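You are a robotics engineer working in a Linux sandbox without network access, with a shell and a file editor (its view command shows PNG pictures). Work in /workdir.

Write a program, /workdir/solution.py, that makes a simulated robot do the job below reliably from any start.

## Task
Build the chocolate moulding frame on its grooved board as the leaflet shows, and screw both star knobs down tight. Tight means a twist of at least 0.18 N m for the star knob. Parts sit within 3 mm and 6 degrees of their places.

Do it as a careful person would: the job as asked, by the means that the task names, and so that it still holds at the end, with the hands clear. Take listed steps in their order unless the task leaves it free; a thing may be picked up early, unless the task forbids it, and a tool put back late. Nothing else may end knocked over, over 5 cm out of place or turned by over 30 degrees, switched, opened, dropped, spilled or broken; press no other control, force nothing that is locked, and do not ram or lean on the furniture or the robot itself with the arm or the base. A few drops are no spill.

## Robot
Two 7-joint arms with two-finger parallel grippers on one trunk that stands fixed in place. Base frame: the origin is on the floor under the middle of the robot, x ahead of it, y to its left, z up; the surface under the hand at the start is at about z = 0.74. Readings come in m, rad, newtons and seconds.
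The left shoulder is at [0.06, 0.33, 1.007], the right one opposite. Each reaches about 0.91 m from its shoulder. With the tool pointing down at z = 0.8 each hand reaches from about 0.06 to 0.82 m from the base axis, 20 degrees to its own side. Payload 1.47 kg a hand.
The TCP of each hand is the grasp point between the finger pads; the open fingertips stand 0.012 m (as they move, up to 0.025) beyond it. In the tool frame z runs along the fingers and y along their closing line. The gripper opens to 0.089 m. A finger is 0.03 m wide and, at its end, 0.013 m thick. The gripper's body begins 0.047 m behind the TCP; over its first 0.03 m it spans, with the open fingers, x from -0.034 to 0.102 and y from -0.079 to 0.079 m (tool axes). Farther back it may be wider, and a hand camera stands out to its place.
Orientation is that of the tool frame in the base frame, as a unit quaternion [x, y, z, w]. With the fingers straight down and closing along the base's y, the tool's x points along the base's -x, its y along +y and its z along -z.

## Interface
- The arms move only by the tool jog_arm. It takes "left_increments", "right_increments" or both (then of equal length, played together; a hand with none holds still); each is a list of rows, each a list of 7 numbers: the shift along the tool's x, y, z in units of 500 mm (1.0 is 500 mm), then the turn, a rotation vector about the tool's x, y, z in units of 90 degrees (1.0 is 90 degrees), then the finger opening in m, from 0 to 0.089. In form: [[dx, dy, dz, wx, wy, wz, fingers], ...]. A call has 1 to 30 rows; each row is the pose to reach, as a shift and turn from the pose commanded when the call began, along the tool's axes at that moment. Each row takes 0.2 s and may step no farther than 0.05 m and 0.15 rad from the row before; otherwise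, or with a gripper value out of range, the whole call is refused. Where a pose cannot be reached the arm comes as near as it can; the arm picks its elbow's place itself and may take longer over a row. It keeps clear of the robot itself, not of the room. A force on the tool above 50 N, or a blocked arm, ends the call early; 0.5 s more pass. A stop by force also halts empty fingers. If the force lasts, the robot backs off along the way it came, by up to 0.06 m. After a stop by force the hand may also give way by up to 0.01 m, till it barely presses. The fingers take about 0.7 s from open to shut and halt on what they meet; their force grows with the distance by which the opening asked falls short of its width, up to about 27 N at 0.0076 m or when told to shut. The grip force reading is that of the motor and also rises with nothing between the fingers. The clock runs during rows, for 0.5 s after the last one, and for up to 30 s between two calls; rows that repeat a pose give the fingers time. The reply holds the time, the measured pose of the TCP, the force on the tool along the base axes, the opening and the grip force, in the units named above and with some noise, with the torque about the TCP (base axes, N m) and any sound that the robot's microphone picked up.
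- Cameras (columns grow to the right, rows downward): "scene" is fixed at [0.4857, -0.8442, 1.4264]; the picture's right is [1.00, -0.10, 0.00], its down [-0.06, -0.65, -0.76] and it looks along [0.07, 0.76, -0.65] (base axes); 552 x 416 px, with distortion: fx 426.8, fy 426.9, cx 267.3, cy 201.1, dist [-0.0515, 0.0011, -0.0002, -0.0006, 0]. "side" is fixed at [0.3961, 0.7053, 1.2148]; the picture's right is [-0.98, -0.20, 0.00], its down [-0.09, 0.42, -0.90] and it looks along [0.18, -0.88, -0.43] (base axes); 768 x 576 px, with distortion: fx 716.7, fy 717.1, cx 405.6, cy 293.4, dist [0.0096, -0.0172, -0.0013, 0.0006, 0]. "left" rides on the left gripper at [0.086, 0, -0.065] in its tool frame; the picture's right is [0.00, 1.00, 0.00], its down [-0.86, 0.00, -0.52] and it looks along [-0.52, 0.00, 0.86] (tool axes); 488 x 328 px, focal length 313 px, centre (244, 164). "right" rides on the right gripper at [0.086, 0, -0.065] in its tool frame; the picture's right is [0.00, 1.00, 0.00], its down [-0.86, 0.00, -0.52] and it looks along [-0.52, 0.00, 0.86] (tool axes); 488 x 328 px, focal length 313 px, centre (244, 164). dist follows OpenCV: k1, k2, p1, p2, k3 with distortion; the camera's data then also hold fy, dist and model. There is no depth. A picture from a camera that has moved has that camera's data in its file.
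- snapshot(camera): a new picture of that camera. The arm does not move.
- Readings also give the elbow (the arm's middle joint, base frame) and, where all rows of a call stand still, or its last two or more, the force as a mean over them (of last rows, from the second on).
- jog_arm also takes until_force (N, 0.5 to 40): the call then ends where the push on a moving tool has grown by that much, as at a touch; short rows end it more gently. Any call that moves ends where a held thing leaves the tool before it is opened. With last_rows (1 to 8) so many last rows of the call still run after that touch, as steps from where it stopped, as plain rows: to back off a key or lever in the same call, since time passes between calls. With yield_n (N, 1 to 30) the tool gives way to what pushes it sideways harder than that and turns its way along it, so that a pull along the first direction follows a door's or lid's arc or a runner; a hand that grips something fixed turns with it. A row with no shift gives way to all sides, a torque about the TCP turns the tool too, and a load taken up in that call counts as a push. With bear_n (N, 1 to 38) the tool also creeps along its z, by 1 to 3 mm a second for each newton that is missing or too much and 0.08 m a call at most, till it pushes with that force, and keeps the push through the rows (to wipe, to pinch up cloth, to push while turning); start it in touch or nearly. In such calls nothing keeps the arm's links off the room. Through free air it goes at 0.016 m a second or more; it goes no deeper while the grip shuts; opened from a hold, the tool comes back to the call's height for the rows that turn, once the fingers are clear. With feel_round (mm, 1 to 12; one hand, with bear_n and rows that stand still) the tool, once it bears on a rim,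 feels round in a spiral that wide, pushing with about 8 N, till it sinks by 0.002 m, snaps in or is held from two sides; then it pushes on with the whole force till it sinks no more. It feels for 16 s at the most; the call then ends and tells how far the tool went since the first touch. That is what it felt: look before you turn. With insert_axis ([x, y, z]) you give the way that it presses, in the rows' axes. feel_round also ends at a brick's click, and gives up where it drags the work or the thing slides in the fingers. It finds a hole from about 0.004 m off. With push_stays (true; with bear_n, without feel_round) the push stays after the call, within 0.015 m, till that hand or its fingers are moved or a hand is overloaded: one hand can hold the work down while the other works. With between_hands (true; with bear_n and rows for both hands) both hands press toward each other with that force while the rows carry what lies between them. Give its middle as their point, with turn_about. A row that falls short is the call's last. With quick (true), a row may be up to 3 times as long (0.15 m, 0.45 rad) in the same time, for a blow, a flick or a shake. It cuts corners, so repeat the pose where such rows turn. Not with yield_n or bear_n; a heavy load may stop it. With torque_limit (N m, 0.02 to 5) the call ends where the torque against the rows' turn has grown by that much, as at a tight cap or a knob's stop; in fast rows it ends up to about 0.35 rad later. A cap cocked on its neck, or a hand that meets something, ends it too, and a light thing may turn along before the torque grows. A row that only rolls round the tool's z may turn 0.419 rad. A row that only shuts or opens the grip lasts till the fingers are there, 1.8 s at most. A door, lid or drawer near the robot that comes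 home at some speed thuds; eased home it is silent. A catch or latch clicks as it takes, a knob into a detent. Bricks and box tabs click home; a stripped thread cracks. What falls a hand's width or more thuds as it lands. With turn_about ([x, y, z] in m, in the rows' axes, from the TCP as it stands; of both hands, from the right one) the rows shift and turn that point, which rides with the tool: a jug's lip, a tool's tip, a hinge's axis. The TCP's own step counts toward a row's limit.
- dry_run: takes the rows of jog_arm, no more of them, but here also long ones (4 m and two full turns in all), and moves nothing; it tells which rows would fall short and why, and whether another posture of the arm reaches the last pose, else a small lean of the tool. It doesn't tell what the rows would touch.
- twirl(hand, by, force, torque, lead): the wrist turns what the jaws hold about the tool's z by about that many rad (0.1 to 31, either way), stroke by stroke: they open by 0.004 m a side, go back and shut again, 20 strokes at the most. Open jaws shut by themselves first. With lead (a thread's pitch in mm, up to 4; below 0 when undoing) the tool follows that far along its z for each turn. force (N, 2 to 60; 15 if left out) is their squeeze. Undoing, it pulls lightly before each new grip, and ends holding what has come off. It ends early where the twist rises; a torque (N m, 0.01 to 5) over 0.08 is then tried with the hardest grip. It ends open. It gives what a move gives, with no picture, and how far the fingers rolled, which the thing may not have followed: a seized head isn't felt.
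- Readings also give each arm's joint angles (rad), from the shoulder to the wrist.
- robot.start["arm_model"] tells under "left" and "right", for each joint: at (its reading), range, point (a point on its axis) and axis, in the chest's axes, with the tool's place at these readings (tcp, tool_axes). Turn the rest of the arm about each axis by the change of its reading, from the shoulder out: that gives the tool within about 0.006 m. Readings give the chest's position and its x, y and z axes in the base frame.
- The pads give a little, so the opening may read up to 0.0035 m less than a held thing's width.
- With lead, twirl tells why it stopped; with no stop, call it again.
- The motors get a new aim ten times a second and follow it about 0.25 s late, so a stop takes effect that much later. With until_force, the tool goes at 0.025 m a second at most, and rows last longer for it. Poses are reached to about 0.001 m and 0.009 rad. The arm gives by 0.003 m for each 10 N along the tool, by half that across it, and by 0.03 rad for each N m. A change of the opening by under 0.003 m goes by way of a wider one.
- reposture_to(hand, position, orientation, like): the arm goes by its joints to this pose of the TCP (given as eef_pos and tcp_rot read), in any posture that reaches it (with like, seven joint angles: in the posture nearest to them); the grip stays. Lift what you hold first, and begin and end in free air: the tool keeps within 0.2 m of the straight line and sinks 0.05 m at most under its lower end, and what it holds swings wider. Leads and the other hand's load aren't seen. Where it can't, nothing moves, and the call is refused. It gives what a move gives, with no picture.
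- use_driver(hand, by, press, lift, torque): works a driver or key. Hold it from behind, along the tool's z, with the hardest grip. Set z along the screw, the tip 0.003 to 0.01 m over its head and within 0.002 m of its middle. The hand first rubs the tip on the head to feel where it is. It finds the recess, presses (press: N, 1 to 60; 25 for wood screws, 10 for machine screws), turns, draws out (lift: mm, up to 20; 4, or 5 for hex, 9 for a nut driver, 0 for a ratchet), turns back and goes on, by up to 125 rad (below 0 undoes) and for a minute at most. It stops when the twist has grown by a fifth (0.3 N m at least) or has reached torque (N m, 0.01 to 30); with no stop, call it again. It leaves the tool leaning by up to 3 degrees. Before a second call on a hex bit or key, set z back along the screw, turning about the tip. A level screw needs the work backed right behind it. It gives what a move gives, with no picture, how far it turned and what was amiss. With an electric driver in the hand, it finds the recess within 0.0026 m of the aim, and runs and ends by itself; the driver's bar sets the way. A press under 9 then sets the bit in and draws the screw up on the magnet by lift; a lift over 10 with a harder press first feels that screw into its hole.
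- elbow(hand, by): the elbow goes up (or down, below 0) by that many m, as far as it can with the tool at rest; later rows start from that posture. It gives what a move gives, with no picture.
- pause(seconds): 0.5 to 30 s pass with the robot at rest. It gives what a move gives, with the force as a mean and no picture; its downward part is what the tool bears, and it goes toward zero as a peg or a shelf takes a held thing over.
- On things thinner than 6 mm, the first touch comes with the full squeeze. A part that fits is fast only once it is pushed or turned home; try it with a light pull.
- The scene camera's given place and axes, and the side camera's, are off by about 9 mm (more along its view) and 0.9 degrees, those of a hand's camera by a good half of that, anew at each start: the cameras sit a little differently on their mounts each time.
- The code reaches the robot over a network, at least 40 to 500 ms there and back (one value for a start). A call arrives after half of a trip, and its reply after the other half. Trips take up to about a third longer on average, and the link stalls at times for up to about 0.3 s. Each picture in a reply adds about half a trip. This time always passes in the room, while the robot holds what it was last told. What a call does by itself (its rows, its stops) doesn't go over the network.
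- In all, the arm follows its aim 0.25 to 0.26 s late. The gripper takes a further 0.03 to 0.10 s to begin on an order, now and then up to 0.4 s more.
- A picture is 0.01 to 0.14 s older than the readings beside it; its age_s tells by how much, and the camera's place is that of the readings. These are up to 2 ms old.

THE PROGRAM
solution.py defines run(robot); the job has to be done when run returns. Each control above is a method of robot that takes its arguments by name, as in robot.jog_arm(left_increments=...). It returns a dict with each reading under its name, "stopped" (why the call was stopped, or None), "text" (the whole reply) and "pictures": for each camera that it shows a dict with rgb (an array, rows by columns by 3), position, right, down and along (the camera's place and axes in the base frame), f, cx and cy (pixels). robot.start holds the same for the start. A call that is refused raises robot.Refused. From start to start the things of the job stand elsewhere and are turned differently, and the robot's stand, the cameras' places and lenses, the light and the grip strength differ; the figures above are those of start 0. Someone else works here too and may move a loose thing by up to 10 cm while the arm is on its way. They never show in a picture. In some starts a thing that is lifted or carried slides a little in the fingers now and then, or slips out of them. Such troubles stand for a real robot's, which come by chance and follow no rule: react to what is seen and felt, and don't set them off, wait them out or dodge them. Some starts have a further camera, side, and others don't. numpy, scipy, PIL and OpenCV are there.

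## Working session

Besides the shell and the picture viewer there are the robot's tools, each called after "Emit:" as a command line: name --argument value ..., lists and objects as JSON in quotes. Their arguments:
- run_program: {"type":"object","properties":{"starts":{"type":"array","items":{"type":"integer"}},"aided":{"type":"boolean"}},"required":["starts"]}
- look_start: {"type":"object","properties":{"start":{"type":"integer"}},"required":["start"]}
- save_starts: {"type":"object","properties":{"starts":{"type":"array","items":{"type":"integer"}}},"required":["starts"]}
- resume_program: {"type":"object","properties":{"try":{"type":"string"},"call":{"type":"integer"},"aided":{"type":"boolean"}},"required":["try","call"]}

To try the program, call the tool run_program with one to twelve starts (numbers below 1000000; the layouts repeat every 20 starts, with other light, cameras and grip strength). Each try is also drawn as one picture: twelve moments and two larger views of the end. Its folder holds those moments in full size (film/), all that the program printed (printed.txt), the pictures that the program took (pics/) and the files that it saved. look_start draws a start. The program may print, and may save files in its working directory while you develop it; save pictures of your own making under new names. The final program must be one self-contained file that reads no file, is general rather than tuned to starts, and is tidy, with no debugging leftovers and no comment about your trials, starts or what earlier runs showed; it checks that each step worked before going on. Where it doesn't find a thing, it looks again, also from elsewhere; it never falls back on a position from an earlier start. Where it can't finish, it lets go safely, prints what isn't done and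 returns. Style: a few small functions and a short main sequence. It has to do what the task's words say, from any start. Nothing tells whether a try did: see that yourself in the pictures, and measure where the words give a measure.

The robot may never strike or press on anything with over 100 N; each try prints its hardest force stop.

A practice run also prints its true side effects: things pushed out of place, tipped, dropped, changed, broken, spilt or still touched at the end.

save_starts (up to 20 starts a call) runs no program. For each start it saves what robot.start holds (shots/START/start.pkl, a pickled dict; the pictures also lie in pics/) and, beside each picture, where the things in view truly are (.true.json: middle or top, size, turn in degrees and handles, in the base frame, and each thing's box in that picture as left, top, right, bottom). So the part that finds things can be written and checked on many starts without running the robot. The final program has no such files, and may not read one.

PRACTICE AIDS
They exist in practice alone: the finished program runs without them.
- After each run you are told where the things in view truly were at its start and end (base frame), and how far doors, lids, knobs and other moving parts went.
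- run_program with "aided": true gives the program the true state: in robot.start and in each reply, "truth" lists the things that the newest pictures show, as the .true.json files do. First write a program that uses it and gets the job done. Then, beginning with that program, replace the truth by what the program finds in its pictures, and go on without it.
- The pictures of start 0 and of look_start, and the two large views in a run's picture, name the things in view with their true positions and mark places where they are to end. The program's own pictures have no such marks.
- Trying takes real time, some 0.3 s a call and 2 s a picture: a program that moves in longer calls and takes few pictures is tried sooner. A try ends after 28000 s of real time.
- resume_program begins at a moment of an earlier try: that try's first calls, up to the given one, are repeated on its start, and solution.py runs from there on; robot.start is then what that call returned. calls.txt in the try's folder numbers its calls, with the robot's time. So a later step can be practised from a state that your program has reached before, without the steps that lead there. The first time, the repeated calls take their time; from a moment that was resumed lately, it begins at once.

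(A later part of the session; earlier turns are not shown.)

Emit:
run_program --starts '[41,45,51,52,53,55,56,57,58,59,62,68]' --aided true

```text
start 41: the program ran to its end; ended at 3787 s after 1719 calls; force stops 0; side effects: none; picture: runs/022_start41/film.png
truly, at the start (base frame, m): grooved board middle [0.544, -0.17, 0.778], turned -89.0 degrees; end slat middle [0.574, 0.225, 0.755], turned 180.0 degrees; cross slat middle [0.553, 0.023, 0.762], turned -2.0 degrees; cross slat middle [0.557, 0.183, 0.762], turned -2.0 degrees; cross slat middle [0.555, 0.103, 0.762], turned -2.0 degrees; end slat middle [0.68, 0.105, 0.755], turned 91.0 degrees; side rail middle [0.682, -0.185, 0.76], turned -90.0 degrees; dividing rail middle [0.724, -0.185, 0.76], turned -90.0 degrees; side rail middle [0.803, -0.217, 0.747], turned 89.0 degrees; clamp bar middle [0.504, -0.518, 0.75], turned -81.0 degrees; clamp bar middle [0.57, -0.424, 0.75], turned -88.0 degrees; star knob middle [0.762, -0.412, 0.752], turned -15.0 degrees; star knob middle [0.436, -0.414, 0.752], turned -71.0 degrees; cross slat holder middle [0.555, 0.103, 0.748], turned -92.0 degrees; grinding disc middle [0.497, -0.625, 0.754], turned -90.0 degrees; long rail holder middle [0.724, -0.185, 0.748], turned 0.0 degrees
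truly, at the end (base frame, m): grooved board middle [0.543, -0.174, 0.778], turned -90.0 degrees; end slat middle [0.542, -0.066, 0.779], turned -180.0 degrees; cross slat middle [0.544, -0.228, 0.779], turned 0.0 degrees; cross slat middle [0.543, -0.12, 0.779], turned 0.0 degrees; cross slat middle [0.543, -0.174, 0.779], turned -180.0 degrees; end slat middle [0.544, -0.282, 0.779], turned -180.0 degrees; side rail middle [0.475, -0.174, 0.781], turned 90.0 degrees; dividing rail middle [0.544, -0.174, 0.781], turned -90.0 degrees; side rail middle [0.611, -0.174, 0.781], turned -89.0 degrees; clamp bar middle [0.544, -0.306, 0.796], turned -89.0 degrees; clamp bar middle [0.541, -0.043, 0.796], turned 90.0 degrees; star knob middle [0.762, -0.412, 0.752], turned -15.0 degrees; star knob middle [0.501, -0.139, 0.781], turned -1.0 degrees; grinding disc middle [0.497, -0.625, 0.754], turned -90.0 degrees; splash hood middle [0.647, -0.625, 0.768], turned -90.0 degrees; bridge bar middle [0.527, -0.72, 0.749], turned -90.0 degrees
err[-0.2 -0.2 -0.9] yaw0.1 tilt0.2/0.0 | seat err[-1.  -0.8 -0.8] yaw0.4 tilt0.2/0.0
[3734s c1695 p519]   board 0.7 err[ 0.5 -0.  -0.3] yaw0.4 tilt0.2/0.0
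[3734s c1695 p519]   sits True 0.86 [-0.6 -0.   0.1] err[-0.4 -1.  -0.2] yaw-0.2 tilt0.8/0.0 | seat err[ 0.2 -1.  -0.3] yaw-0.6 tilt0.2/0.0
[3752s c1699 p521]   board 0.7 err[-0.  -0.  -0.9] yaw0.5 tilt0.1/0.0
[3752s c1699 p521] survey board 0.7 err[-0.  -0.  -0.9] yaw0.5 tilt0.1/0.0 [array([-3.5, -0.8,  4.3, -0.6, -2.1, -3.4]), array([ 2.9,  0.6,  2.6, -4.2,  1. , -7.2])]
      star knob 0.98 [ 763 -412  753]; star knob 0.55 [ 505 -132  774]
[3764s c1705 p523] inspect star knob 0.62 err[-0.8  0.8  1.3] yaw-6.9 tilt63.6/64.0
[3764s c1705 p523]   righting right tool z [-1.6  2.7 -9.5] open 42 crowd 1.3
[3771s c1708 p524]   hover 0.7 err[0.4 0.4 0.4] yaw-6.9 tilt63.6/64.0
the fingers didn't get hold of the star knob; looking again
Stopped: the tries are used up. Not done: star knob, star knob
[3787s c1715 p524] end, real 4654 cpu 460

start 45: the program ran to its end; ended at 2524 s after 1018 calls; force stops 0; side effects: none; picture: runs/022_start45/film.png
truly, at the start (base frame, m): grooved board middle [0.585, -0.091, 0.778], turned -94.0 degrees; end slat middle [0.58, 0.247, 0.762], turned 0.0 degrees; cross slat middle [0.581, 0.127, 0.762], turned 0.0 degrees; cross slat middle [0.58, 0.287, 0.762], turned 0.0 degrees; cross slat middle [0.58, 0.207, 0.762], turned 0.0 degrees; end slat middle [0.76, 0.185, 0.755], turned -99.0 degrees; side rail middle [0.74, -0.093, 0.76], turned -87.0 degrees; dividing rail middle [0.782, -0.091, 0.76], turned -87.0 degrees; side rail middle [0.854, 0.059, 0.753], turned -80.0 degrees; clamp bar middle [0.582, -0.291, 0.75], turned -90.0 degrees; clamp bar middle [0.56, -0.396, 0.75], turned -55.0 degrees; star knob middle [0.748, -0.387, 0.752], turned -82.0 degrees; star knob middle [0.782, -0.285, 0.752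], turned 98.0 degrees; grinding disc middle [0.547, -0.525, 0.754], turned -90.0 degrees; splash hood middle [0.697, -0.525, 0.768], turned -90.0 degrees; long rail holder middle [0.782, -0.091, 0.748], turned 3.0 degrees
truly, at the end (base frame, m): grooved board middle [0.581, -0.094, 0.778], turned -95.0 degrees; end slat middle [0.59, 0.014, 0.779], turned -5.0 degrees; cross slat middle [0.576, -0.148, 0.779], turned -5.0 degrees; cross slat middle [0.585, -0.04, 0.779], turned 175.0 degrees; cross slat middle [0.58, -0.094, 0.779], turned -5.0 degrees; end slat middle [0.571, -0.201, 0.779], turned -5.0 degrees; side rail middle [0.513, -0.087, 0.781], turned -95.0 degrees; dividing rail middle [0.58, -0.093, 0.781], turned -95.0 degrees; side rail middle [0.648, -0.099, 0.781], turned -95.0 degrees; clamp bar middle [0.593, 0.037, 0.796], turned -95.0 degrees; clamp bar middle [0.57, -0.225, 0.796], turned -95.0 degrees; star knob middle [0.569, -0.225, 0.818], turned -78.0 degrees; star knob middle [0.592, 0.036, 0.818], turned -6.0 degrees; grinding disc middle [0.547, -0.525, 0.754], turned -90.0 degrees; splash hood middle [0.697, -0.525, 0.768], turned -90.0 degrees; bridge bar middle [0.577, -0.62, 0.749], turned -90.0 degrees
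 -0. 25.] pitch 0.00 lean 0.00 open 44
[2309s c986 p263]   hover 0.97 err[-1.  -0.4 -0.8] yaw59.9 tilt0.0/0.0
[2317s c990 p263]   shut gap 30.8 off [0.2 0.5 0.8]
[2324s c994 p264]   in hand 0.91 0.91 moved [0. 0. 0.] pitch 0.0 err[ 0.2  0.1 -0.5] yaw60.0 tilt0.1/0.0
[2328s c996 p265]   in hand 0.89 0.89 moved [0. 0. 0.] pitch 0.0 err[ 0.5 -0.1 -1.4] yaw60.5 tilt0.2/0.0
[2361s c1004 p265]   inserted True part at [-2.5  6.9  4. ] None
[2361s c1004 p265]   twirl 25 None ['fingers rolled: 17.453'] z 843.5
[2424s c1005 p265]   twirl 25 None ['fingers rolled: 15.708'] z 840.3
[2485s c1006 p265]   twirl 25 the twist at the wrist rose to the torque asked for ['fingers rolled: 1.117'] z 840.2
[2520s c1013 p267]   board 0.68 err[ 0.2  0.5 -0.2] yaw-0.2 tilt0.1/0.0
[2520s c1013 p267]   sits True 0.78 [ 0.2  0.4 -0.5] err[-0.   0.7 -0.7] yaw-60.6 tilt0.0/0.0 | seat err[ 0.3  0.2 -0.2] yaw-17.2 tilt0.1/0.0
The frame is built and both star knobs are tight.
[2524s c1014 p267] end, real 3421 cpu 215

start 51: the program ran to its end; ended at 1963 s after 792 calls; force stops 0; side effects: none; picture: runs/022_start51/film.png
truly, at the start (base frame, m): grooved board middle [0.487, -0.072, 0.778], turned -93.0 degrees; end slat middle [0.576, 0.215, 0.755], turned 93.0 degrees; cross slat middle [0.462, 0.142, 0.762], turned 4.0 degrees; cross slat middle [0.449, 0.301, 0.762], turned 4.0 degrees; cross slat middle [0.456, 0.221, 0.762], turned 4.0 degrees; end slat middle [0.459, 0.182, 0.762], turned 4.0 degrees; side rail middle [0.762, -0.068, 0.753], turned 91.0 degrees; dividing rail middle [0.672, -0.039, 0.76], turned -90.0 degrees; side rail middle [0.714, -0.039, 0.76], turned -90.0 degrees; clamp bar middle [0.599, -0.263, 0.75], turned -91.0 degrees; clamp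 bar middle [0.571, -0.316, 0.75], turned -87.0 degrees; star knob middle [0.722, -0.35, 0.752], turned 70.0 degrees; star knob middle [0.548, -0.466, 0.752], turned 21.0 degrees; cross slat holder middle [0.456, 0.221, 0.748], turned -86.0 degrees; splash hood middle [0.597, -0.525, 0.768], turned -90.0 degrees; long rail holder middle [0.672, -0.039, 0.748], turned 0.0 degrees
truly, at the end (base frame, m): grooved board middle [0.482, -0.076, 0.778], turned -93.0 degrees; end slat middle [0.489, 0.032, 0.779], turned 177.0 degrees; cross slat middle [0.479, -0.13, 0.779], turned -3.0 degrees; cross slat middle [0.485, -0.022, 0.779], turned -3.0 degrees; cross slat middle [0.482, -0.076, 0.779], turned -3.0 degrees; end slat middle [0.476, -0.184, 0.779], turned -3.0 degrees; side rail middle [0.55, -0.08, 0.781], turned 86.0 degrees; dividing rail middle [0.482, -0.075, 0.781], turned 87.0 degrees; side rail middle [0.414, -0.072, 0.781], turned -94.0 degrees; clamp bar middle [0.49, 0.056, 0.796], turned -94.0 degrees; clamp bar middle [0.475, -0.206, 0.796], turned -94.0 degrees; star knob middle [0.49, 0.055, 0.818], turned 13.0 degrees; star knob middle [0.474, -0.207, 0.818], turned 21.0 degrees; splash hood middle [0.597, -0.525, 0.768], turned -90.0 degrees; grinding disc middle [0.447, -0.525, 0.754], turned -90.0 degrees; bridge bar middle [0.477, -0.62, 0.749], turned -90.0 degrees
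 hold [-0. -0. 25.] pitch 0.00 lean 0.00 open 44
[1750s c759 p211]   hover 0.94 err[ 0.4  0.7 -0.5] yaw-0.8 tilt0.0/0.0
[1759s c764 p211]   shut gap 30.9 off [ 0.3  1.5 -0.2]
[1765s c768 p212]   in hand 0.9 0.9 moved [0. 0. 0.] pitch 0.0 err[ 0.9  0.3 -0.5] yaw-0.0 tilt0.3/1.0
[1769s c770 p213]   in hand 0.92 0.92 moved [0. 0. 0.] pitch 0.0 err[ 0.7  0.7 -0.1] yaw-0.0 tilt0.3/1.0
[1800s c778 p213]   inserted True part at [-2.9  6.1  4.2] None
[1800s c778 p213]   twirl 25 None ['fingers rolled: 16.755'] z 843.2
[1863s c779 p213]   twirl 25 None ['fingers rolled: 15.708'] z 839.1
[1925s c780 p213]   twirl 25 the twist at the wrist rose to the torque asked for ['fingers rolled: 1.937'] z 838.6
[1959s c787 p215]   board 0.69 err[ 0.1 -0.2 -0.7] yaw-0.5 tilt0.1/0.0
[1959s c787 p215]   sits True 0.8 [ 0.2  0.2 -0.2] err[-0.1  0.2 -0.7] yaw0.5 tilt0.0/0.0 | seat err[-0.   0.  -0.5] yaw65.5 tilt0.1/0.0
The frame is built and both star knobs are tight.
[1963s c788 p215] end, real 2904 cpu 180

start 52: the program ran to its end; ended at 1807 s after 726 calls; force stops 0; side effects: none; picture: runs/022_start52/film.png
truly, at the start (base frame, m): grooved board middle [0.537, -0.08, 0.778], turned -91.0 degrees; end slat middle [0.542, 0.238, 0.762], turned 4.0 degrees; cross slat middle [0.694, 0.213, 0.755], turned -72.0 degrees; cross slat middle [0.539, 0.278, 0.762], turned 4.0 degrees; cross slat middle [0.545, 0.198, 0.762], turned 4.0 degrees; end slat middle [0.547, 0.158, 0.762], turned 4.0 degrees; side rail middle [0.677, -0.102, 0.76], turned -91.0 degrees; dividing rail middle [0.719, -0.103, 0.76], turned -91.0 degrees; side rail middle [0.819, -0.124, 0.753], turned 83.0 degrees; clamp bar middle [0.544, -0.33, 0.75], turned -88.0 degrees; clamp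 bar middle [0.747, -0.358, 0.75], turned -100.0 degrees; star knob middle [0.525, -0.282, 0.752], turned -172.0 degrees; star knob middle [0.452, -0.278, 0.752], turned 172.0 degrees; cross slat holder middle [0.545, 0.198, 0.748], turned -86.0 degrees; grinding disc middle [0.497, -0.525, 0.754], turned -90.0 degrees
truly, at the end (base frame, m): grooved board middle [0.533, -0.081, 0.778], turned -92.0 degrees; end slat middle [0.538, 0.026, 0.779], turned -2.0 degrees; cross slat middle [0.534, -0.081, 0.779], turned -2.0 degrees; cross slat middle [0.536, -0.028, 0.779], turned -2.0 degrees; cross slat middle [0.531, -0.135, 0.779], turned -2.0 degrees; end slat middle [0.529, -0.189, 0.779], turned -2.0 degrees; side rail middle [0.466, -0.079, 0.781], turned -92.0 degrees; dividing rail middle [0.534, -0.081, 0.781], turned -92.0 degrees; side rail middle [0.602, -0.084, 0.781], turned 88.0 degrees; clamp bar middle [0.54, 0.05, 0.796], turned 88.0 degrees; clamp bar middle [0.529, -0.212, 0.796], turned -92.0 degrees; star knob middle [0.528, -0.212, 0.818], turned -160.0 degrees; star knob middle [0.539, 0.049, 0.818], turned 79.0 degrees; grinding disc middle [0.497, -0.525, 0.754], turned -90.0 degrees; splash hood middle [0.647, -0.525, 0.768], turned -90.0 degrees; bridge bar middle [0.527, -0.62, 0.749], turned -90.0 degrees
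old [-0. -0. 25.] pitch 0.00 lean 0.00 open 44
[1576s c692 p183]   hover 0.95 err[ 0.3 -0.1 -0.3] yaw-59.9 tilt0.0/0.0
[1586s c698 p183]   shut gap 30.9 off [-0.2  0.4 -0.8]
[1592s c702 p184]   in hand 0.93 0.93 moved [0. 0. 0.] pitch 0.0 err[ 0.3 -0.5 -0. ] yaw-59.9 tilt0.1/0.0
[1595s c704 p185]   in hand 0.9 0.9 moved [0. 0. 0.] pitch 0.0 err[-0.5 -0.4 -0.9] yaw-60.0 tilt0.1/0.0
[1626s c711 p185]   inserted True part at [-0.5  6.4  5.6] None
[1626s c711 p185]   twirl 25 None ['fingers rolled: 16.93'] z 846.5
[1688s c712 p185]   twirl 25 None ['fingers rolled: 15.708'] z 844.5
[1750s c713 p185]   twirl 25 the twist at the wrist rose to the torque asked for ['fingers rolled: 1.484'] z 844.7
[1804s c721 p187]   board 0.7 err[-0.  -0.3 -0.3] yaw-0.4 tilt0.1/0.0
[1804s c721 p187]   sits True 0.83 [ 0.4  0.4 -0.4] err[-0.5  0.2 -0.6] yaw0.3 tilt0.0/0.0 | seat err[-0.4  0.1 -0.3] yaw67.6 tilt0.1/0.0
The frame is built and both star knobs are tight.
[1807s c722 p187] end, real 2713 cpu 151

start 53: the program ran to its end; ended at 1792 s after 750 calls; force stops 0; side effects: none; picture: runs/022_start53/film.png
truly, at the start (base frame, m): grooved board middle [0.494, -0.072, 0.778], turned -88.0 degrees; end slat middle [0.49, 0.255, 0.762], turned -1.0 degrees; cross slat middle [0.487, 0.136, 0.762], turned -1.0 degrees; cross slat middle [0.646, 0.193, 0.755], turned 81.0 degrees; cross slat middle [0.766, 0.142, 0.755], turned 92.0 degrees; end slat middle [0.488, 0.176, 0.762], turned -1.0 degrees; side rail middle [0.665, -0.104, 0.76], turned -97.0 degrees; dividing rail middle [0.707, -0.11, 0.76], turned -97.0 degrees; side rail middle [0.748, -0.115, 0.76], turned -97.0 degrees; clamp bar middle [0.576, -0.339, 0.75], turned -4.0 degrees; clamp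 bar middle [0.453, -0.339, 0.75], turned -93.0 degrees; star knob middle [0.66, -0.292, 0.752], turned 169.0 degrees; star knob middle [0.754, -0.302, 0.752], turned -5.0 degrees; cross slat holder middle [0.489, 0.216, 0.748], turned -91.0 degrees; grinding disc middle [0.447, -0.525, 0.754], turned -90.0 degrees
truly, at the end (base frame, m): grooved board middle [0.489, -0.075, 0.778], turned -89.0 degrees; end slat middle [0.487, 0.033, 0.779], turned 1.0 degrees; cross slat middle [0.49, -0.129, 0.779], turned 1.0 degrees; cross slat middle [0.489, -0.075, 0.779], turned 1.0 degrees; cross slat middle [0.488, -0.021, 0.779], turned 1.0 degrees; end slat middle [0.492, -0.183, 0.779], turned 1.0 degrees; side rail middle [0.422, -0.076, 0.781], turned -89.0 degrees; dividing rail middle [0.489, -0.076, 0.781], turned -89.0 degrees; side rail middle [0.557, -0.074, 0.781], turned -89.0 degrees; clamp bar middle [0.487, 0.056, 0.796], turned -89.0 degrees; clamp bar middle [0.492, -0.206, 0.796], turned -89.0 degrees; star knob middle [0.487, 0.057, 0.818], turned -166.0 degrees; star knob middle [0.492, -0.206, 0.818], turned 1.0 degrees; splash hood middle [0.597, -0.525, 0.768], turned -90.0 degrees; grinding disc middle [0.447, -0.525, 0.754], turned -90.0 degrees; bridge bar middle [0.477, -0.62, 0.749], turned -90.0 degrees
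ld [-0. -0. 25.] pitch 0.00 lean 0.00 open 44
[1581s c718 p206]   hover 0.97 err[ 0.5 -1.1  0.1] yaw-0.0 tilt0.0/0.0
[1588s c722 p206]   shut gap 31.0 off [ 0.3  0.9 -0.5]
[1594s c726 p207]   in hand 0.77 0.87 moved [0. 0. 0.] pitch 0.0 err[ 0.5 -0.5 -0.1] yaw-0.3 tilt0.1/0.0
[1598s c728 p208]   in hand 0.91 0.91 moved [0. 0. 0.] pitch 0.0 err[ 0.6 -1.3  0.2] yaw-0.4 tilt0.1/0.0
[1629s c736 p208]   inserted True part at [-0.4  6.2  5. ] None
[1629s c736 p208]   twirl 25 None ['fingers rolled: 16.755'] z 846.0
[1693s c737 p208]   twirl 25 None ['fingers rolled: 15.708'] z 843.9
[1756s c738 p208]   twirl 25 the twist at the wrist rose to the torque asked for ['fingers rolled: 1.501'] z 843.9
[1789s c745 p210]   board 0.69 err[ 0.1  0.2 -0.3] yaw0.3 tilt0.1/0.0
[1789s c745 p210]   sits True 0.8 [ 0.5  1.  -0.7] err[-1.1  0.2 -0.8] yaw-0.2 tilt0.0/0.0 | seat err[-0.3  0.1 -0.1] yaw-89.7 tilt0.1/0.0
The frame is built and both star knobs are tight.
[1792s c746 p210] end, real 2737 cpu 157

start 55: the program ran to its end; ended at 2039 s after 910 calls; force stops 0; side effects: none; picture: runs/022_start55/film.png
truly, at the start (base frame, m): grooved board middle [0.47, -0.02, 0.778], turned -92.0 degrees; end slat middle [0.49, 0.316, 0.762], turned 5.0 degrees; cross slat middle [0.688, 0.144, 0.755], turned 11.0 degrees; cross slat middle [0.674, 0.273, 0.755], turned -91.0 degrees; cross slat middle [0.493, 0.276, 0.762], turned 5.0 degrees; end slat middle [0.497, 0.236, 0.762], turned 5.0 degrees; side rail middle [0.629, -0.093, 0.76], turned 99.0 degrees; dividing rail middle [0.674, -0.035, 0.76], turned -90.0 degrees; side rail middle [0.716, -0.035, 0.76], turned -90.0 degrees; clamp bar middle [0.471, -0.222, 0.75], turned -92.0 degrees; clamp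 bar middle [0.674, -0.277, 0.75], turned -95.0 degrees; star knob middle [0.765, -0.209, 0.752], turned -101.0 degrees; star knob middle [0.485, -0.333, 0.752], turned -122.0 degrees; cross slat holder middle [0.493, 0.276, 0.748], turned -85.0 degrees; long rail holder middle [0.674, -0.035, 0.748], turned 0.0 degrees; grinding disc middle [0.447, -0.475, 0.754], turned -90.0 degrees
truly, at the end (base frame, m): grooved board middle [0.466, -0.023, 0.778], turned -93.0 degrees; end slat middle [0.472, 0.085, 0.779], turned 177.0 degrees; cross slat middle [0.463, -0.077, 0.779], turned -3.0 degrees; cross slat middle [0.469, 0.031, 0.779], turned -3.0 degrees; cross slat middle [0.466, -0.023, 0.779], turned -3.0 degrees; end slat middle [0.46, -0.131, 0.779], turned -3.0 degrees; side rail middle [0.398, -0.019, 0.781], turned 87.0 degrees; dividing rail middle [0.466, -0.023, 0.781], turned -93.0 degrees; side rail middle [0.534, -0.027, 0.781], turned -93.0 degrees; clamp bar middle [0.473, 0.108, 0.796], turned -93.0 degrees; clamp bar middle [0.459, -0.153, 0.796], turned -94.0 degrees; star knob middle [0.474, 0.107, 0.818], turned -163.0 degrees; star knob middle [0.458, -0.154, 0.818], turned -158.0 degrees; splash hood middle [0.597, -0.475, 0.768], turned -90.0 degrees; grinding disc middle [0.447, -0.475, 0.754], turned -90.0 degrees; bridge bar middle [0.477, -0.57, 0.749], turned -90.0 degrees
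ght hold [-0. -0. 25.] pitch 0.00 lean 0.00 open 44
[1834s c880 p246]   hover 0.94 err[-0.5  0.2  0.1] yaw0.5 tilt0.0/0.0
[1840s c884 p246]   shut gap 30.7 off [ 1.   0.3 -0.4]
[1845s c888 p247]   in hand 0.91 0.91 moved [0. 0. 0.] pitch 0.0 err[-0.6 -0.2  0.1] yaw0.4 tilt0.1/0.0
[1848s c890 p248]   in hand 0.89 0.89 moved [0. 0. 0.] pitch 0.0 err[-0.4 -0.1 -0.2] yaw-0.0 tilt0.1/0.0
[1876s c896 p248]   inserted True part at [-2.5  6.5  5.7] None
[1876s c896 p248]   twirl 25 None ['fingers rolled: 16.581'] z 846.8
[1939s c897 p248]   twirl 25 None ['fingers rolled: 15.708'] z 843.3
[2002s c898 p248]   twirl 25 the twist at the wrist rose to the torque asked for ['fingers rolled: 1.92'] z 842.5
[2036s c905 p250]   board 0.69 err[-0.6  0.5 -0. ] yaw-0.5 tilt0.1/0.0
[2036s c905 p250]   sits True 0.85 [0.3 0.  0.1] err[-0.7 -0.2  0.2] yaw0.4 tilt0.0/0.0 | seat err[-0.8  0.5  0.2] yaw64.5 tilt0.1/0.0
The frame is built and both star knobs are tight.
[2039s c906 p250] end, real 3110 cpu 223

start 56: the program ran to its end; ended at 1220 s after 563 calls; force stops 0; side effects: none; picture: runs/022_start56/film.png
truly, at the start (base frame, m): grooved board middle [0.461, -0.119, 0.778], turned -90.0 degrees; end slat middle [0.486, 0.203, 0.762], turned 7.0 degrees; cross slat middle [0.639, 0.112, 0.755], turned 75.0 degrees; cross slat middle [0.482, 0.243, 0.762], turned 7.0 degrees; cross slat middle [0.491, 0.164, 0.762], turned 7.0 degrees; end slat middle [0.496, 0.124, 0.762], turned 7.0 degrees; side rail middle [0.767, -0.131, 0.753], turned -84.0 degrees; dividing rail middle [0.661, -0.133, 0.76], turned -86.0 degrees; side rail middle [0.703, -0.13, 0.76], turned -86.0 degrees; clamp bar middle [0.561, -0.339, 0.75], turned -109.0 degrees; clamp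 bar middle [0.648, -0.433, 0.75], turned 78.0 degrees; star knob middle [0.732, -0.338, 0.752], turned -126.0 degrees; star knob middle [0.406, -0.422, 0.752], turned 66.0 degrees; cross slat holder middle [0.491, 0.164, 0.748], turned -83.0 degrees; long rail holder middle [0.661, -0.133, 0.748], turned 4.0 degrees; grinding disc middle [0.447, -0.575, 0.754], turned -90.0 degrees
truly, at the end (base frame, m): grooved board middle [0.462, -0.12, 0.778], turned -91.0 degrees; end slat middle [0.488, 0.21, 0.762], turned 6.0 degrees; cross slat middle [0.461, -0.175, 0.779], turned -1.0 degrees; cross slat middle [0.484, 0.25, 0.762], turned 6.0 degrees; cross slat middle [0.495, 0.054, 0.744], turned 0.0 degrees; end slat middle [0.461, -0.228, 0.779], turned -1.0 degrees; side rail middle [0.767, -0.131, 0.753], turned -84.0 degrees; dividing rail middle [0.661, -0.133, 0.76], turned -86.0 degrees; side rail middle [0.703, -0.13, 0.76], turned -86.0 degrees; clamp bar middle [0.561, -0.339, 0.75], turned -109.0 degrees; clamp bar middle [0.648, -0.433, 0.75], turned 78.0 degrees; star knob middle [0.732, -0.338, 0.752], turned -126.0 degrees; star knob middle [0.406, -0.422, 0.752], turned 66.0 degrees; splash hood middle [0.597, -0.575, 0.768], turned -90.0 degrees; grinding disc middle [0.447, -0.575, 0.754], turned -90.0 degrees; bridge bar middle [0.477, -0.67, 0.749], turned -90.0 degrees
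.0
[1170s c548 p181] survey board 0.7 err[-0.2 -0.1  0.2] yaw0.3 tilt0.0/0.0 [array([ 1. ,  1.7, -7.6,  4.4,  0.6, -4.5]), array([-0.3, -3.8, -6.4,  8.4,  0.5, -0.5])]
      side rail 0.88 [ 767 -131  753]; side rail 0.85 [ 703 -130  759]; dividing rail 0.92 [ 661 -133  760]; clamp bar 0.97 [ 561 -339  751]; clamp bar 0.95 [ 648 -433  751]; cross slat 0.87 [484 249 763]; end slat 0.86 [488 210 762]; cross slat 0.77 [495  54 745] LYING; star knob 0.99 [ 732 -338  752]; star knob 0.96 [ 406 -422  753]
[1201s c555 p183] inspect cross slat 0.68 err[-0.3  0.1 -0.4] yaw-0.4 tilt90.0/90.0
[1201s c555 p183]   grip right hold [-29.1   0.   16.8] pitch 1.57 lean 0.00 open 43
[1213s c559 p184]   hover 0.97 err[-0.1  0.2 -0. ] yaw-0.4 tilt90.0/90.0
the right hand met something on its way; looking again
Stopped: the tries are used up. Not done: cross slat, cross slat, end slat, side rail, dividing rail, side rail, clamp bar, clamp bar, star knob, star knob
[1220s c562 p184] end, real 1767 cpu 275

start 57: the program ran to its end; ended at 1734 s after 789 calls; force stops 0; side effects: none; picture: runs/022_start57/film.png
truly, at the start (base frame, m): grooved board middle [0.564, -0.168, 0.778], turned -90.0 degrees; end slat middle [0.657, 0.166, 0.762], turned -5.0 degrees; cross slat middle [0.646, 0.046, 0.762], turned -5.0 degrees; cross slat middle [0.66, 0.206, 0.762], turned -5.0 degrees; cross slat middle [0.653, 0.126, 0.762], turned -5.0 degrees; end slat middle [0.65, 0.086, 0.762], turned -5.0 degrees; side rail middle [0.748, -0.158, 0.76], turned -89.0 degrees; dividing rail middle [0.79, -0.157, 0.76], turned -89.0 degrees; side rail middle [0.832, -0.156, 0.76], turned -89.0 degrees; clamp bar middle [0.612, -0.433, 0.75], turned 98.0 degrees; clamp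 bar middle [0.799, -0.516, 0.75], turned 95.0 degrees; star knob middle [0.708, -0.345, 0.752], turned 60.0 degrees; star knob middle [0.553, -0.541, 0.752], turned -167.0 degrees; grinding disc middle [0.547, -0.625, 0.754], turned -90.0 degrees; splash hood middle [0.697, -0.625, 0.768], turned -90.0 degrees; bridge bar middle [0.577, -0.72, 0.749], turned -90.0 degrees
truly, at the end (base frame, m): grooved board middle [0.558, -0.171, 0.778], turned -91.0 degrees; end slat middle [0.56, -0.063, 0.779], turned -1.0 degrees; cross slat middle [0.558, -0.225, 0.779], turned -1.0 degrees; cross slat middle [0.559, -0.117, 0.779], turned -1.0 degrees; cross slat middle [0.558, -0.171, 0.779], turned -1.0 degrees; end slat middle [0.557, -0.279, 0.779], turned -1.0 degrees; side rail middle [0.49, -0.17, 0.781], turned -91.0 degrees; dividing rail middle [0.558, -0.171, 0.781], turned -91.0 degrees; side rail middle [0.626, -0.172, 0.781], turned -91.0 degrees; clamp bar middle [0.56, -0.039, 0.796], turned 89.0 degrees; clamp bar middle [0.557, -0.301, 0.796], turned 90.0 degrees; star knob middle [0.56, -0.04, 0.818], turned -48.0 degrees; star knob middle [0.556, -0.302, 0.818], turned -178.0 degrees; grinding disc middle [0.547, -0.625, 0.754], turned -90.0 degrees; splash hood middle [0.697, -0.625, 0.768], turned -90.0 degrees; bridge bar middle [0.577, -0.72, 0.749], turned -90.0 degrees
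.97 err[ 0.1  0.3 -0.2] yaw0.4 tilt0.0/0.0
[1525s c758 p223]   shut gap 30.7 off [ 0.6 -0.1 -0.1]
[1531s c762 p224]   in hand 0.87 0.87 moved [0. 0. 0.] pitch 0.0 err[ 0.6 -0.3 -0.8] yaw0.0 tilt0.2/0.0
[1534s c764 p225]   in hand 0.87 0.87 moved [0. 0. 0.] pitch 0.0 err[ 0.2 -0.3 -0.4] yaw0.0 tilt0.2/1.0
[1564s c772 p225]   inserted True part at [-0.6  6.4  5. ] None
[1564s c772 p225]   twirl 25 None ['fingers rolled: 17.802'] z 846.5
[1628s c773 p225]   twirl 25 None ['fingers rolled: 15.708'] z 843.6
[1690s c774 p225]   twirl 25 the twist at the wrist rose to the torque asked for ['fingers rolled: 1.466'] z 843.4
[1729s c782 p226]   unfold right [0.14, 0.03, -0.4, 1.86, 0.01, 1.26, -1.0]
[1731s c784 p227]   board 0.69 err[ 0.5 -0.1  0.1] yaw0.4 tilt0.1/0.0
[1731s c784 p227]   sits True 0.85 [ 0.5  0.5 -1.1] err[ 0.3  0.5 -0.8] yaw-0.5 tilt0.0/0.0 | seat err[ 0.  -0.7  0.3] yaw87.4 tilt0.1/0.0
The frame is built and both star knobs are tight.
[1734s c785 p227] end, real 2658 cpu 181

start 58: the program ran to its end; ended at 2825 s after 1426 calls; force stops 0; side effects: none; picture: runs/022_start58/film.png
truly, at the start (base frame, m): grooved board middle [0.485, -0.129, 0.778], turned -85.0 degrees; end slat middle [0.496, 0.217, 0.762], turned -5.0 degrees; cross slat middle [0.486, 0.097, 0.762], turned -5.0 degrees; cross slat middle [0.499, 0.257, 0.762], turned -5.0 degrees; cross slat middle [0.644, 0.15, 0.755], turned 113.0 degrees; end slat middle [0.489, 0.137, 0.762], turned -5.0 degrees; side rail middle [0.641, -0.106, 0.76], turned -82.0 degrees; dividing rail middle [0.683, -0.1, 0.76], turned -82.0 degrees; side rail middle [0.724, -0.094, 0.76], turned -82.0 degrees; clamp bar middle [0.493, -0.331, 0.75], turned -85.0 degrees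; clamp bar middle [0.595, -0.455, 0.75], turned 163.0 degrees; star knob middle [0.677, -0.433, 0.752], turned -36.0 degrees; star knob middle [0.469, -0.43, 0.752], turned -5.0 degrees; cross slat holder middle [0.492, 0.177, 0.748], turned -95.0 degrees; long rail holder middle [0.683, -0.1, 0.748], turned 8.0 degrees; grinding disc middle [0.447, -0.575, 0.754], turned -90.0 degrees
truly, at the end (base frame, m): grooved board middle [0.481, -0.131, 0.778], turned -85.0 degrees; end slat middle [0.472, -0.024, 0.779], turned 5.0 degrees; cross slat middle [0.486, -0.185, 0.779], turned 5.0 degrees; cross slat middle [0.477, -0.078, 0.779], turned 5.0 degrees; cross slat middle [0.482, -0.131, 0.779], turned -175.0 degrees; end slat middle [0.491, -0.239, 0.779], turned 5.0 degrees; side rail middle [0.414, -0.137, 0.781], turned -85.0 degrees; dividing rail middle [0.482, -0.132, 0.781], turned -85.0 degrees; side rail middle [0.549, -0.126, 0.781], turned -85.0 degrees; clamp bar middle [0.47, 0.0, 0.796], turned 95.0 degrees; clamp bar middle [0.494, -0.262, 0.796], turned 95.0 degrees; star knob middle [0.493, -0.261, 0.818], turned -70.0 degrees; star knob middle [0.469, 0.0, 0.818], turned 25.0 degrees; splash hood middle [0.597, -0.575, 0.768], turned -90.0 degrees; grinding disc middle [0.447, -0.575, 0.754], turned -90.0 degrees; bridge bar middle [0.477, -0.67, 0.749], turned -90.0 degrees
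. -0. 25.] pitch 0.00 lean 0.00 open 44
[2626s c1391 p381]   hover 0.97 err[-0.4  0.7  0. ] yaw59.3 tilt0.0/0.0
[2633s c1396 p381]   shut gap 30.9 off [0.5 0.  2.2]
[2639s c1400 p382]   in hand 0.89 0.89 moved [0. 0. 0.] pitch 0.0 err[0.2 0.8 0.3] yaw59.9 tilt0.3/0.0
[2642s c1402 p383]   in hand 0.91 0.91 moved [0. 0. 0.] pitch 0.0 err[-0.1  0.1  0.4] yaw60.4 tilt0.3/0.0
[2664s c1412 p383]   inserted True part at [-1.  -0.9  6.4] None
[2664s c1412 p383]   twirl 25 None ['fingers rolled: 16.93'] z 843.9
[2728s c1413 p383]   twirl 25 None ['fingers rolled: 15.882'] z 840.5
[2790s c1414 p383]   twirl 25 the twist at the wrist rose to the torque asked for ['fingers rolled: 1.501'] z 840.7
[2822s c1421 p385]   board 0.7 err[ 0.1 -0.6 -0.1] yaw-0.1 tilt0.0/0.0
[2822s c1421 p385]   sits True 0.77 [ 0.2 -0.2 -0.4] err[-0.5 -0.4 -0.4] yaw-60.1 tilt0.0/0.0 | seat err[-0.9  0.3 -0. ] yaw-15.1 tilt0.0/0.0
The frame is built and both star knobs are tight.
[2825s c1422 p385] end, real 3970 cpu 266

start 59: the program ran to its end; ended at 1160 s after 501 calls; force stops 0; side effects: none; picture: runs/022_start59/film.png
truly, at the start (base frame, m): grooved board middle [0.539, -0.192, 0.778], turned -89.0 degrees; end slat middle [0.523, 0.139, 0.762], turned -5.0 degrees; cross slat middle [0.513, 0.02, 0.762], turned -5.0 degrees; cross slat middle [0.741, 0.074, 0.755], turned -72.0 degrees; cross slat middle [0.52, 0.1, 0.762], turned -5.0 degrees; end slat middle [0.516, 0.06, 0.762], turned -5.0 degrees; side rail middle [0.682, -0.185, 0.76], turned -90.0 degrees; dividing rail middle [0.8, -0.017, 0.753], turned -90.0 degrees; side rail middle [0.766, -0.185, 0.76], turned -90.0 degrees; clamp bar middle [0.573, -0.41, 0.75], turned -92.0 degrees; clamp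 bar middle [0.586, -0.466, 0.75], turned -93.0 degrees; star knob middle [0.546, -0.528, 0.752], turned -16.0 degrees; star knob middle [0.752, -0.436, 0.752], turned -95.0 degrees; cross slat holder middle [0.52, 0.1, 0.748], turned -95.0 degrees; grinding disc middle [0.497, -0.625, 0.754], turned -90.0 degrees; splash hood middle [0.647, -0.625, 0.768], turned -90.0 degrees
truly, at the end (base frame, m): grooved board middle [0.539, -0.192, 0.778], turned -89.0 degrees; end slat middle [0.524, 0.14, 0.762], turned -5.0 degrees; cross slat middle [0.56, -0.283, 0.783], turned 1.0 degrees; cross slat middle [0.741, 0.074, 0.755], turned -72.0 degrees; cross slat middle [0.52, 0.1, 0.762], turned -5.0 degrees; end slat middle [0.541, -0.3, 0.779], turned 1.0 degrees; side rail middle [0.682, -0.185, 0.76], turned -90.0 degrees; dividing rail middle [0.8, -0.017, 0.753], turned -90.0 degrees; side rail middle [0.766, -0.185, 0.76], turned -90.0 degrees; clamp bar middle [0.573, -0.41, 0.75], turned -92.0 degrees; clamp bar middle [0.586, -0.466, 0.75], turned -93.0 degrees; star knob middle [0.546, -0.528, 0.752], turned -16.0 degrees; star knob middle [0.752, -0.436, 0.752], turned -95.0 degrees; grinding disc middle [0.497, -0.625, 0.754], turned -90.0 degrees; splash hood middle [0.647, -0.625, 0.768], turned -90.0 degrees; bridge bar middle [0.527, -0.72, 0.749], turned -90.0 degrees
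41  73 756]; cross slat 0.95 [ 559 -284  783]; clamp bar 0.95 [ 573 -410  749]; cross slat 0.93 [520 100 761]; end slat 0.89 [524 139 763]; clamp bar 0.87 [ 585 -468  749]; end slat 0.84 [ 540 -301  779]; star knob 0.99 [ 545 -529  752]; star knob 0.99 [ 752 -437  751]
[1130s c484 p163]   unfold right [-0.5, 0.02, 0.25, 1.86, -0.0, 1.26, -0.99]
[1139s c489 p165] inspect cross slat 0.78 err[-0.6 -1.  -0.5] yaw-0.5 tilt0.2/0.0
[1139s c489 p165]   sits False 0.78 [-19.9 -16.2   3.4] err[-0.6 -1.  -0.5] yaw-0.5 tilt0.2/0.0 | seat err[1.4 0.4 0.2] yaw-0.2 tilt0.0/0.0
[1139s c489 p165]   grip right hold [55. -0. 22.] pitch 0.00 lean 0.18 open 24
[1146s c492 p166]   hover 0.94 err[-0.5 -1.4 -0.4] yaw-0.4 tilt0.2/0.0
the fingers didn't get hold of the cross slat; looking again
Stopped: the tries are used up. Not done: end slat, cross slat, cross slat, cross slat, end slat, side rail, dividing rail, side rail, clamp bar, clamp bar, star knob, star knob
[1160s c500 p166] end, real 1737 cpu 314

start 62: the program ran to its end; ended at 2003 s after 851 calls; force stops 0; side effects: none; picture: runs/022_start62/film.png
truly, at the start (base frame, m): grooved board middle [0.474, -0.123, 0.778], turned -96.0 degrees; end slat middle [0.704, 0.159, 0.755], turned 62.0 degrees; cross slat middle [0.472, 0.09, 0.762], turned -12.0 degrees; cross slat middle [0.505, 0.247, 0.762], turned -12.0 degrees; cross slat middle [0.489, 0.169, 0.762], turned -12.0 degrees; end slat middle [0.48, 0.129, 0.762], turned -12.0 degrees; side rail middle [0.645, -0.131, 0.76], turned -92.0 degrees; dividing rail middle [0.687, -0.132, 0.76], turned -92.0 degrees; side rail middle [0.729, -0.134, 0.76], turned -92.0 degrees; clamp bar middle [0.466, -0.32, 0.75], turned -91.0 degrees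; clamp bar middle [0.464, -0.448, 0.75], turned -59.0 degrees; star knob middle [0.673, -0.337, 0.752], turned -62.0 degrees; star knob middle [0.631, -0.398, 0.752], turned 92.0 degrees; cross slat holder middle [0.489, 0.169, 0.748], turned -102.0 degrees; long rail holder middle [0.687, -0.132, 0.748], turned -2.0 degrees; grinding disc middle [0.447, -0.575, 0.754], turned -90.0 degrees
truly, at the end (base frame, m): grooved board middle [0.469, -0.123, 0.778], turned -95.0 degrees; end slat middle [0.479, -0.015, 0.779], turned -5.0 degrees; cross slat middle [0.465, -0.176, 0.779], turned -5.0 degrees; cross slat middle [0.474, -0.069, 0.779], turned -5.0 degrees; cross slat middle [0.47, -0.122, 0.779], turned -5.0 degrees; end slat middle [0.46, -0.23, 0.779], turned -5.0 degrees; side rail middle [0.402, -0.117, 0.781], turned 85.0 degrees; dividing rail middle [0.469, -0.122, 0.781], turned -95.0 degrees; side rail middle [0.537, -0.129, 0.781], turned -95.0 degrees; clamp bar middle [0.481, 0.008, 0.796], turned -95.0 degrees; clamp bar middle [0.459, -0.253, 0.796], turned -95.0 degrees; star knob middle [0.481, 0.008, 0.818], turned -106.0 degrees; star knob middle [0.458, -0.253, 0.818], turned 76.0 degrees; splash hood middle [0.597, -0.575, 0.768], turned -90.0 degrees; grinding disc middle [0.447, -0.575, 0.754], turned -90.0 degrees; bridge bar middle [0.477, -0.67, 0.749], turned -90.0 degrees
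ight hold [-0. -0. 25.] pitch 0.00 lean 0.00 open 44
[1793s c818 p218]   hover 0.97 err[-0.1 -0.4 -0.6] yaw59.9 tilt0.0/0.0
[1801s c823 p218]   shut gap 30.8 off [1.2 0.1 0.9]
[1806s c827 p219]   in hand 0.87 0.87 moved [0. 0. 0.] pitch 0.0 err[ 0.5  0.2 -0.6] yaw60.4 tilt0.2/0.0
[1810s c829 p220]   in hand 0.92 0.92 moved [0. 0. 0.] pitch 0.0 err[ 0.1  0.1 -1.2] yaw60.3 tilt0.1/0.0
[1840s c836 p220]   inserted True part at [0.6 1.3 5.1] None
[1840s c836 p220]   twirl 25 None ['fingers rolled: 16.755'] z 842.3
[1902s c837 p220]   twirl 25 None ['fingers rolled: 15.708'] z 839.9
[1964s c838 p220]   twirl 25 the twist at the wrist rose to the torque asked for ['fingers rolled: 1.92'] z 839.6
[1999s c845 p222]   board 0.7 err[ 0.4  0.4 -0.7] yaw-0.0 tilt0.0/0.0
[1999s c845 p222]   sits True 0.81 [ 0.5 -0.1 -0.7] err[-0.7  0.1 -1.4] yaw-59.0 tilt0.0/0.0 | seat err[-0.6  0.8 -0.7] yaw9.0 tilt0.0/0.0
The frame is built and both star knobs are tight.
[2003s c846 p222] end, real 2968 cpu 159

start 68: the program ran to its end; ended at 2581 s after 1093 calls; force stops 0; side effects: none; picture: runs/022_start68/film.png
truly, at the start (base frame, m): grooved board middle [0.367, 0.028, 0.778], turned -90.0 degrees; end slat middle [0.421, 0.346, 0.762], turned 5.0 degrees; cross slat middle [0.43, 0.226, 0.762], turned 5.0 degrees; cross slat middle [0.417, 0.386, 0.762], turned 5.0 degrees; cross slat middle [0.424, 0.306, 0.762], turned 5.0 degrees; end slat middle [0.427, 0.266, 0.762], turned 5.0 degrees; side rail middle [0.522, 0.026, 0.76], turned -101.0 degrees; dividing rail middle [0.563, 0.019, 0.76], turned -101.0 degrees; side rail middle [0.605, 0.011, 0.76], turned -101.0 degrees; clamp bar middle [0.3, -0.247, 0.75], turned 18.0 degrees; clamp bar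 middle [0.475, -0.293, 0.75], turned -18.0 degrees; star knob middle [0.54, -0.17, 0.752], turned -16.0 degrees; star knob middle [0.635, -0.22, 0.752], turned 22.0 degrees; cross slat holder middle [0.424, 0.306, 0.748], turned -85.0 degrees; splash hood middle [0.497, -0.425, 0.768], turned -90.0 degrees; grinding disc middle [0.347, -0.425, 0.754], turned -90.0 degrees
truly, at the end (base frame, m): grooved board middle [0.362, 0.025, 0.778], turned -89.0 degrees; end slat middle [0.359, 0.133, 0.779], turned 1.0 degrees; cross slat middle [0.362, -0.029, 0.779], turned 2.0 degrees; cross slat middle [0.36, 0.079, 0.779], turned 2.0 degrees; cross slat middle [0.362, 0.025, 0.779], turned 2.0 degrees; end slat middle [0.364, -0.083, 0.779], turned 2.0 degrees; side rail middle [0.294, 0.023, 0.781], turned -89.0 degrees; dividing rail middle [0.361, 0.025, 0.781], turned -89.0 degrees; side rail middle [0.429, 0.027, 0.781], turned -89.0 degrees; clamp bar middle [0.359, 0.156, 0.796], turned 91.0 degrees; clamp bar middle [0.364, -0.105, 0.796], turned 92.0 degrees; star knob middle [0.358, 0.156, 0.818], turned 176.0 degrees; star knob middle [0.365, -0.106, 0.818], turned -35.0 degrees; splash hood middle [0.497, -0.425, 0.768], turned -90.0 degrees; auger middle [0.577, -0.576, 0.776], turned 180.0 degrees; auger rest middle [0.577, -0.595, 0.758], turned -90.0 degrees
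361s c1064 p249]   unfold right [-0.55, 0.02, 0.3, 1.86, -0.01, 1.25, -0.99]
[2365s c1066 p250]   in hand 0.55 0.9 moved [-0.4  0.   2.6] pitch 0.0 err[ 0.7 -0.3 -0.7] yaw-0.1 tilt0.1/0.0
[2369s c1068 p251]   in hand 0.92 0.92 moved [0. 0. 0.] pitch 0.0 err[ 0.2 -0.7 -0.8] yaw-0.2 tilt0.1/0.0
[2399s c1075 p251]   inserted True part at [-2.2  2.8  5.6] None
[2399s c1075 p251]   twirl 25 None ['fingers rolled: 17.279'] z 848.2
[2461s c1076 p251]   twirl 25 None ['fingers rolled: 15.708'] z 845.5
[2522s c1077 p251]   twirl 25 the twist at the wrist rose to the torque asked for ['fingers rolled: 1.501'] z 845.6
[2569s c1086 p252]   unfold right [-0.75, 0.02, 0.51, 1.86, -0.01, 1.25, -0.98]
[2574s c1088 p253]   board 0.69 err[ 0.4  0.1 -0.2] yaw0.4 tilt0.2/0.0
[2574s c1088 p253]   sits True 0.82 [ 0.4  0.4 -1. ] err[ 0.1  0.4 -1.1] yaw59.4 tilt0.0/0.0 | seat err[ 0.  -0.4 -0.1] yaw-53.6 tilt0.2/0.0
The frame is built and both star knobs are tight.
[2581s c1089 p253] end, real 3666 cpu 203
```

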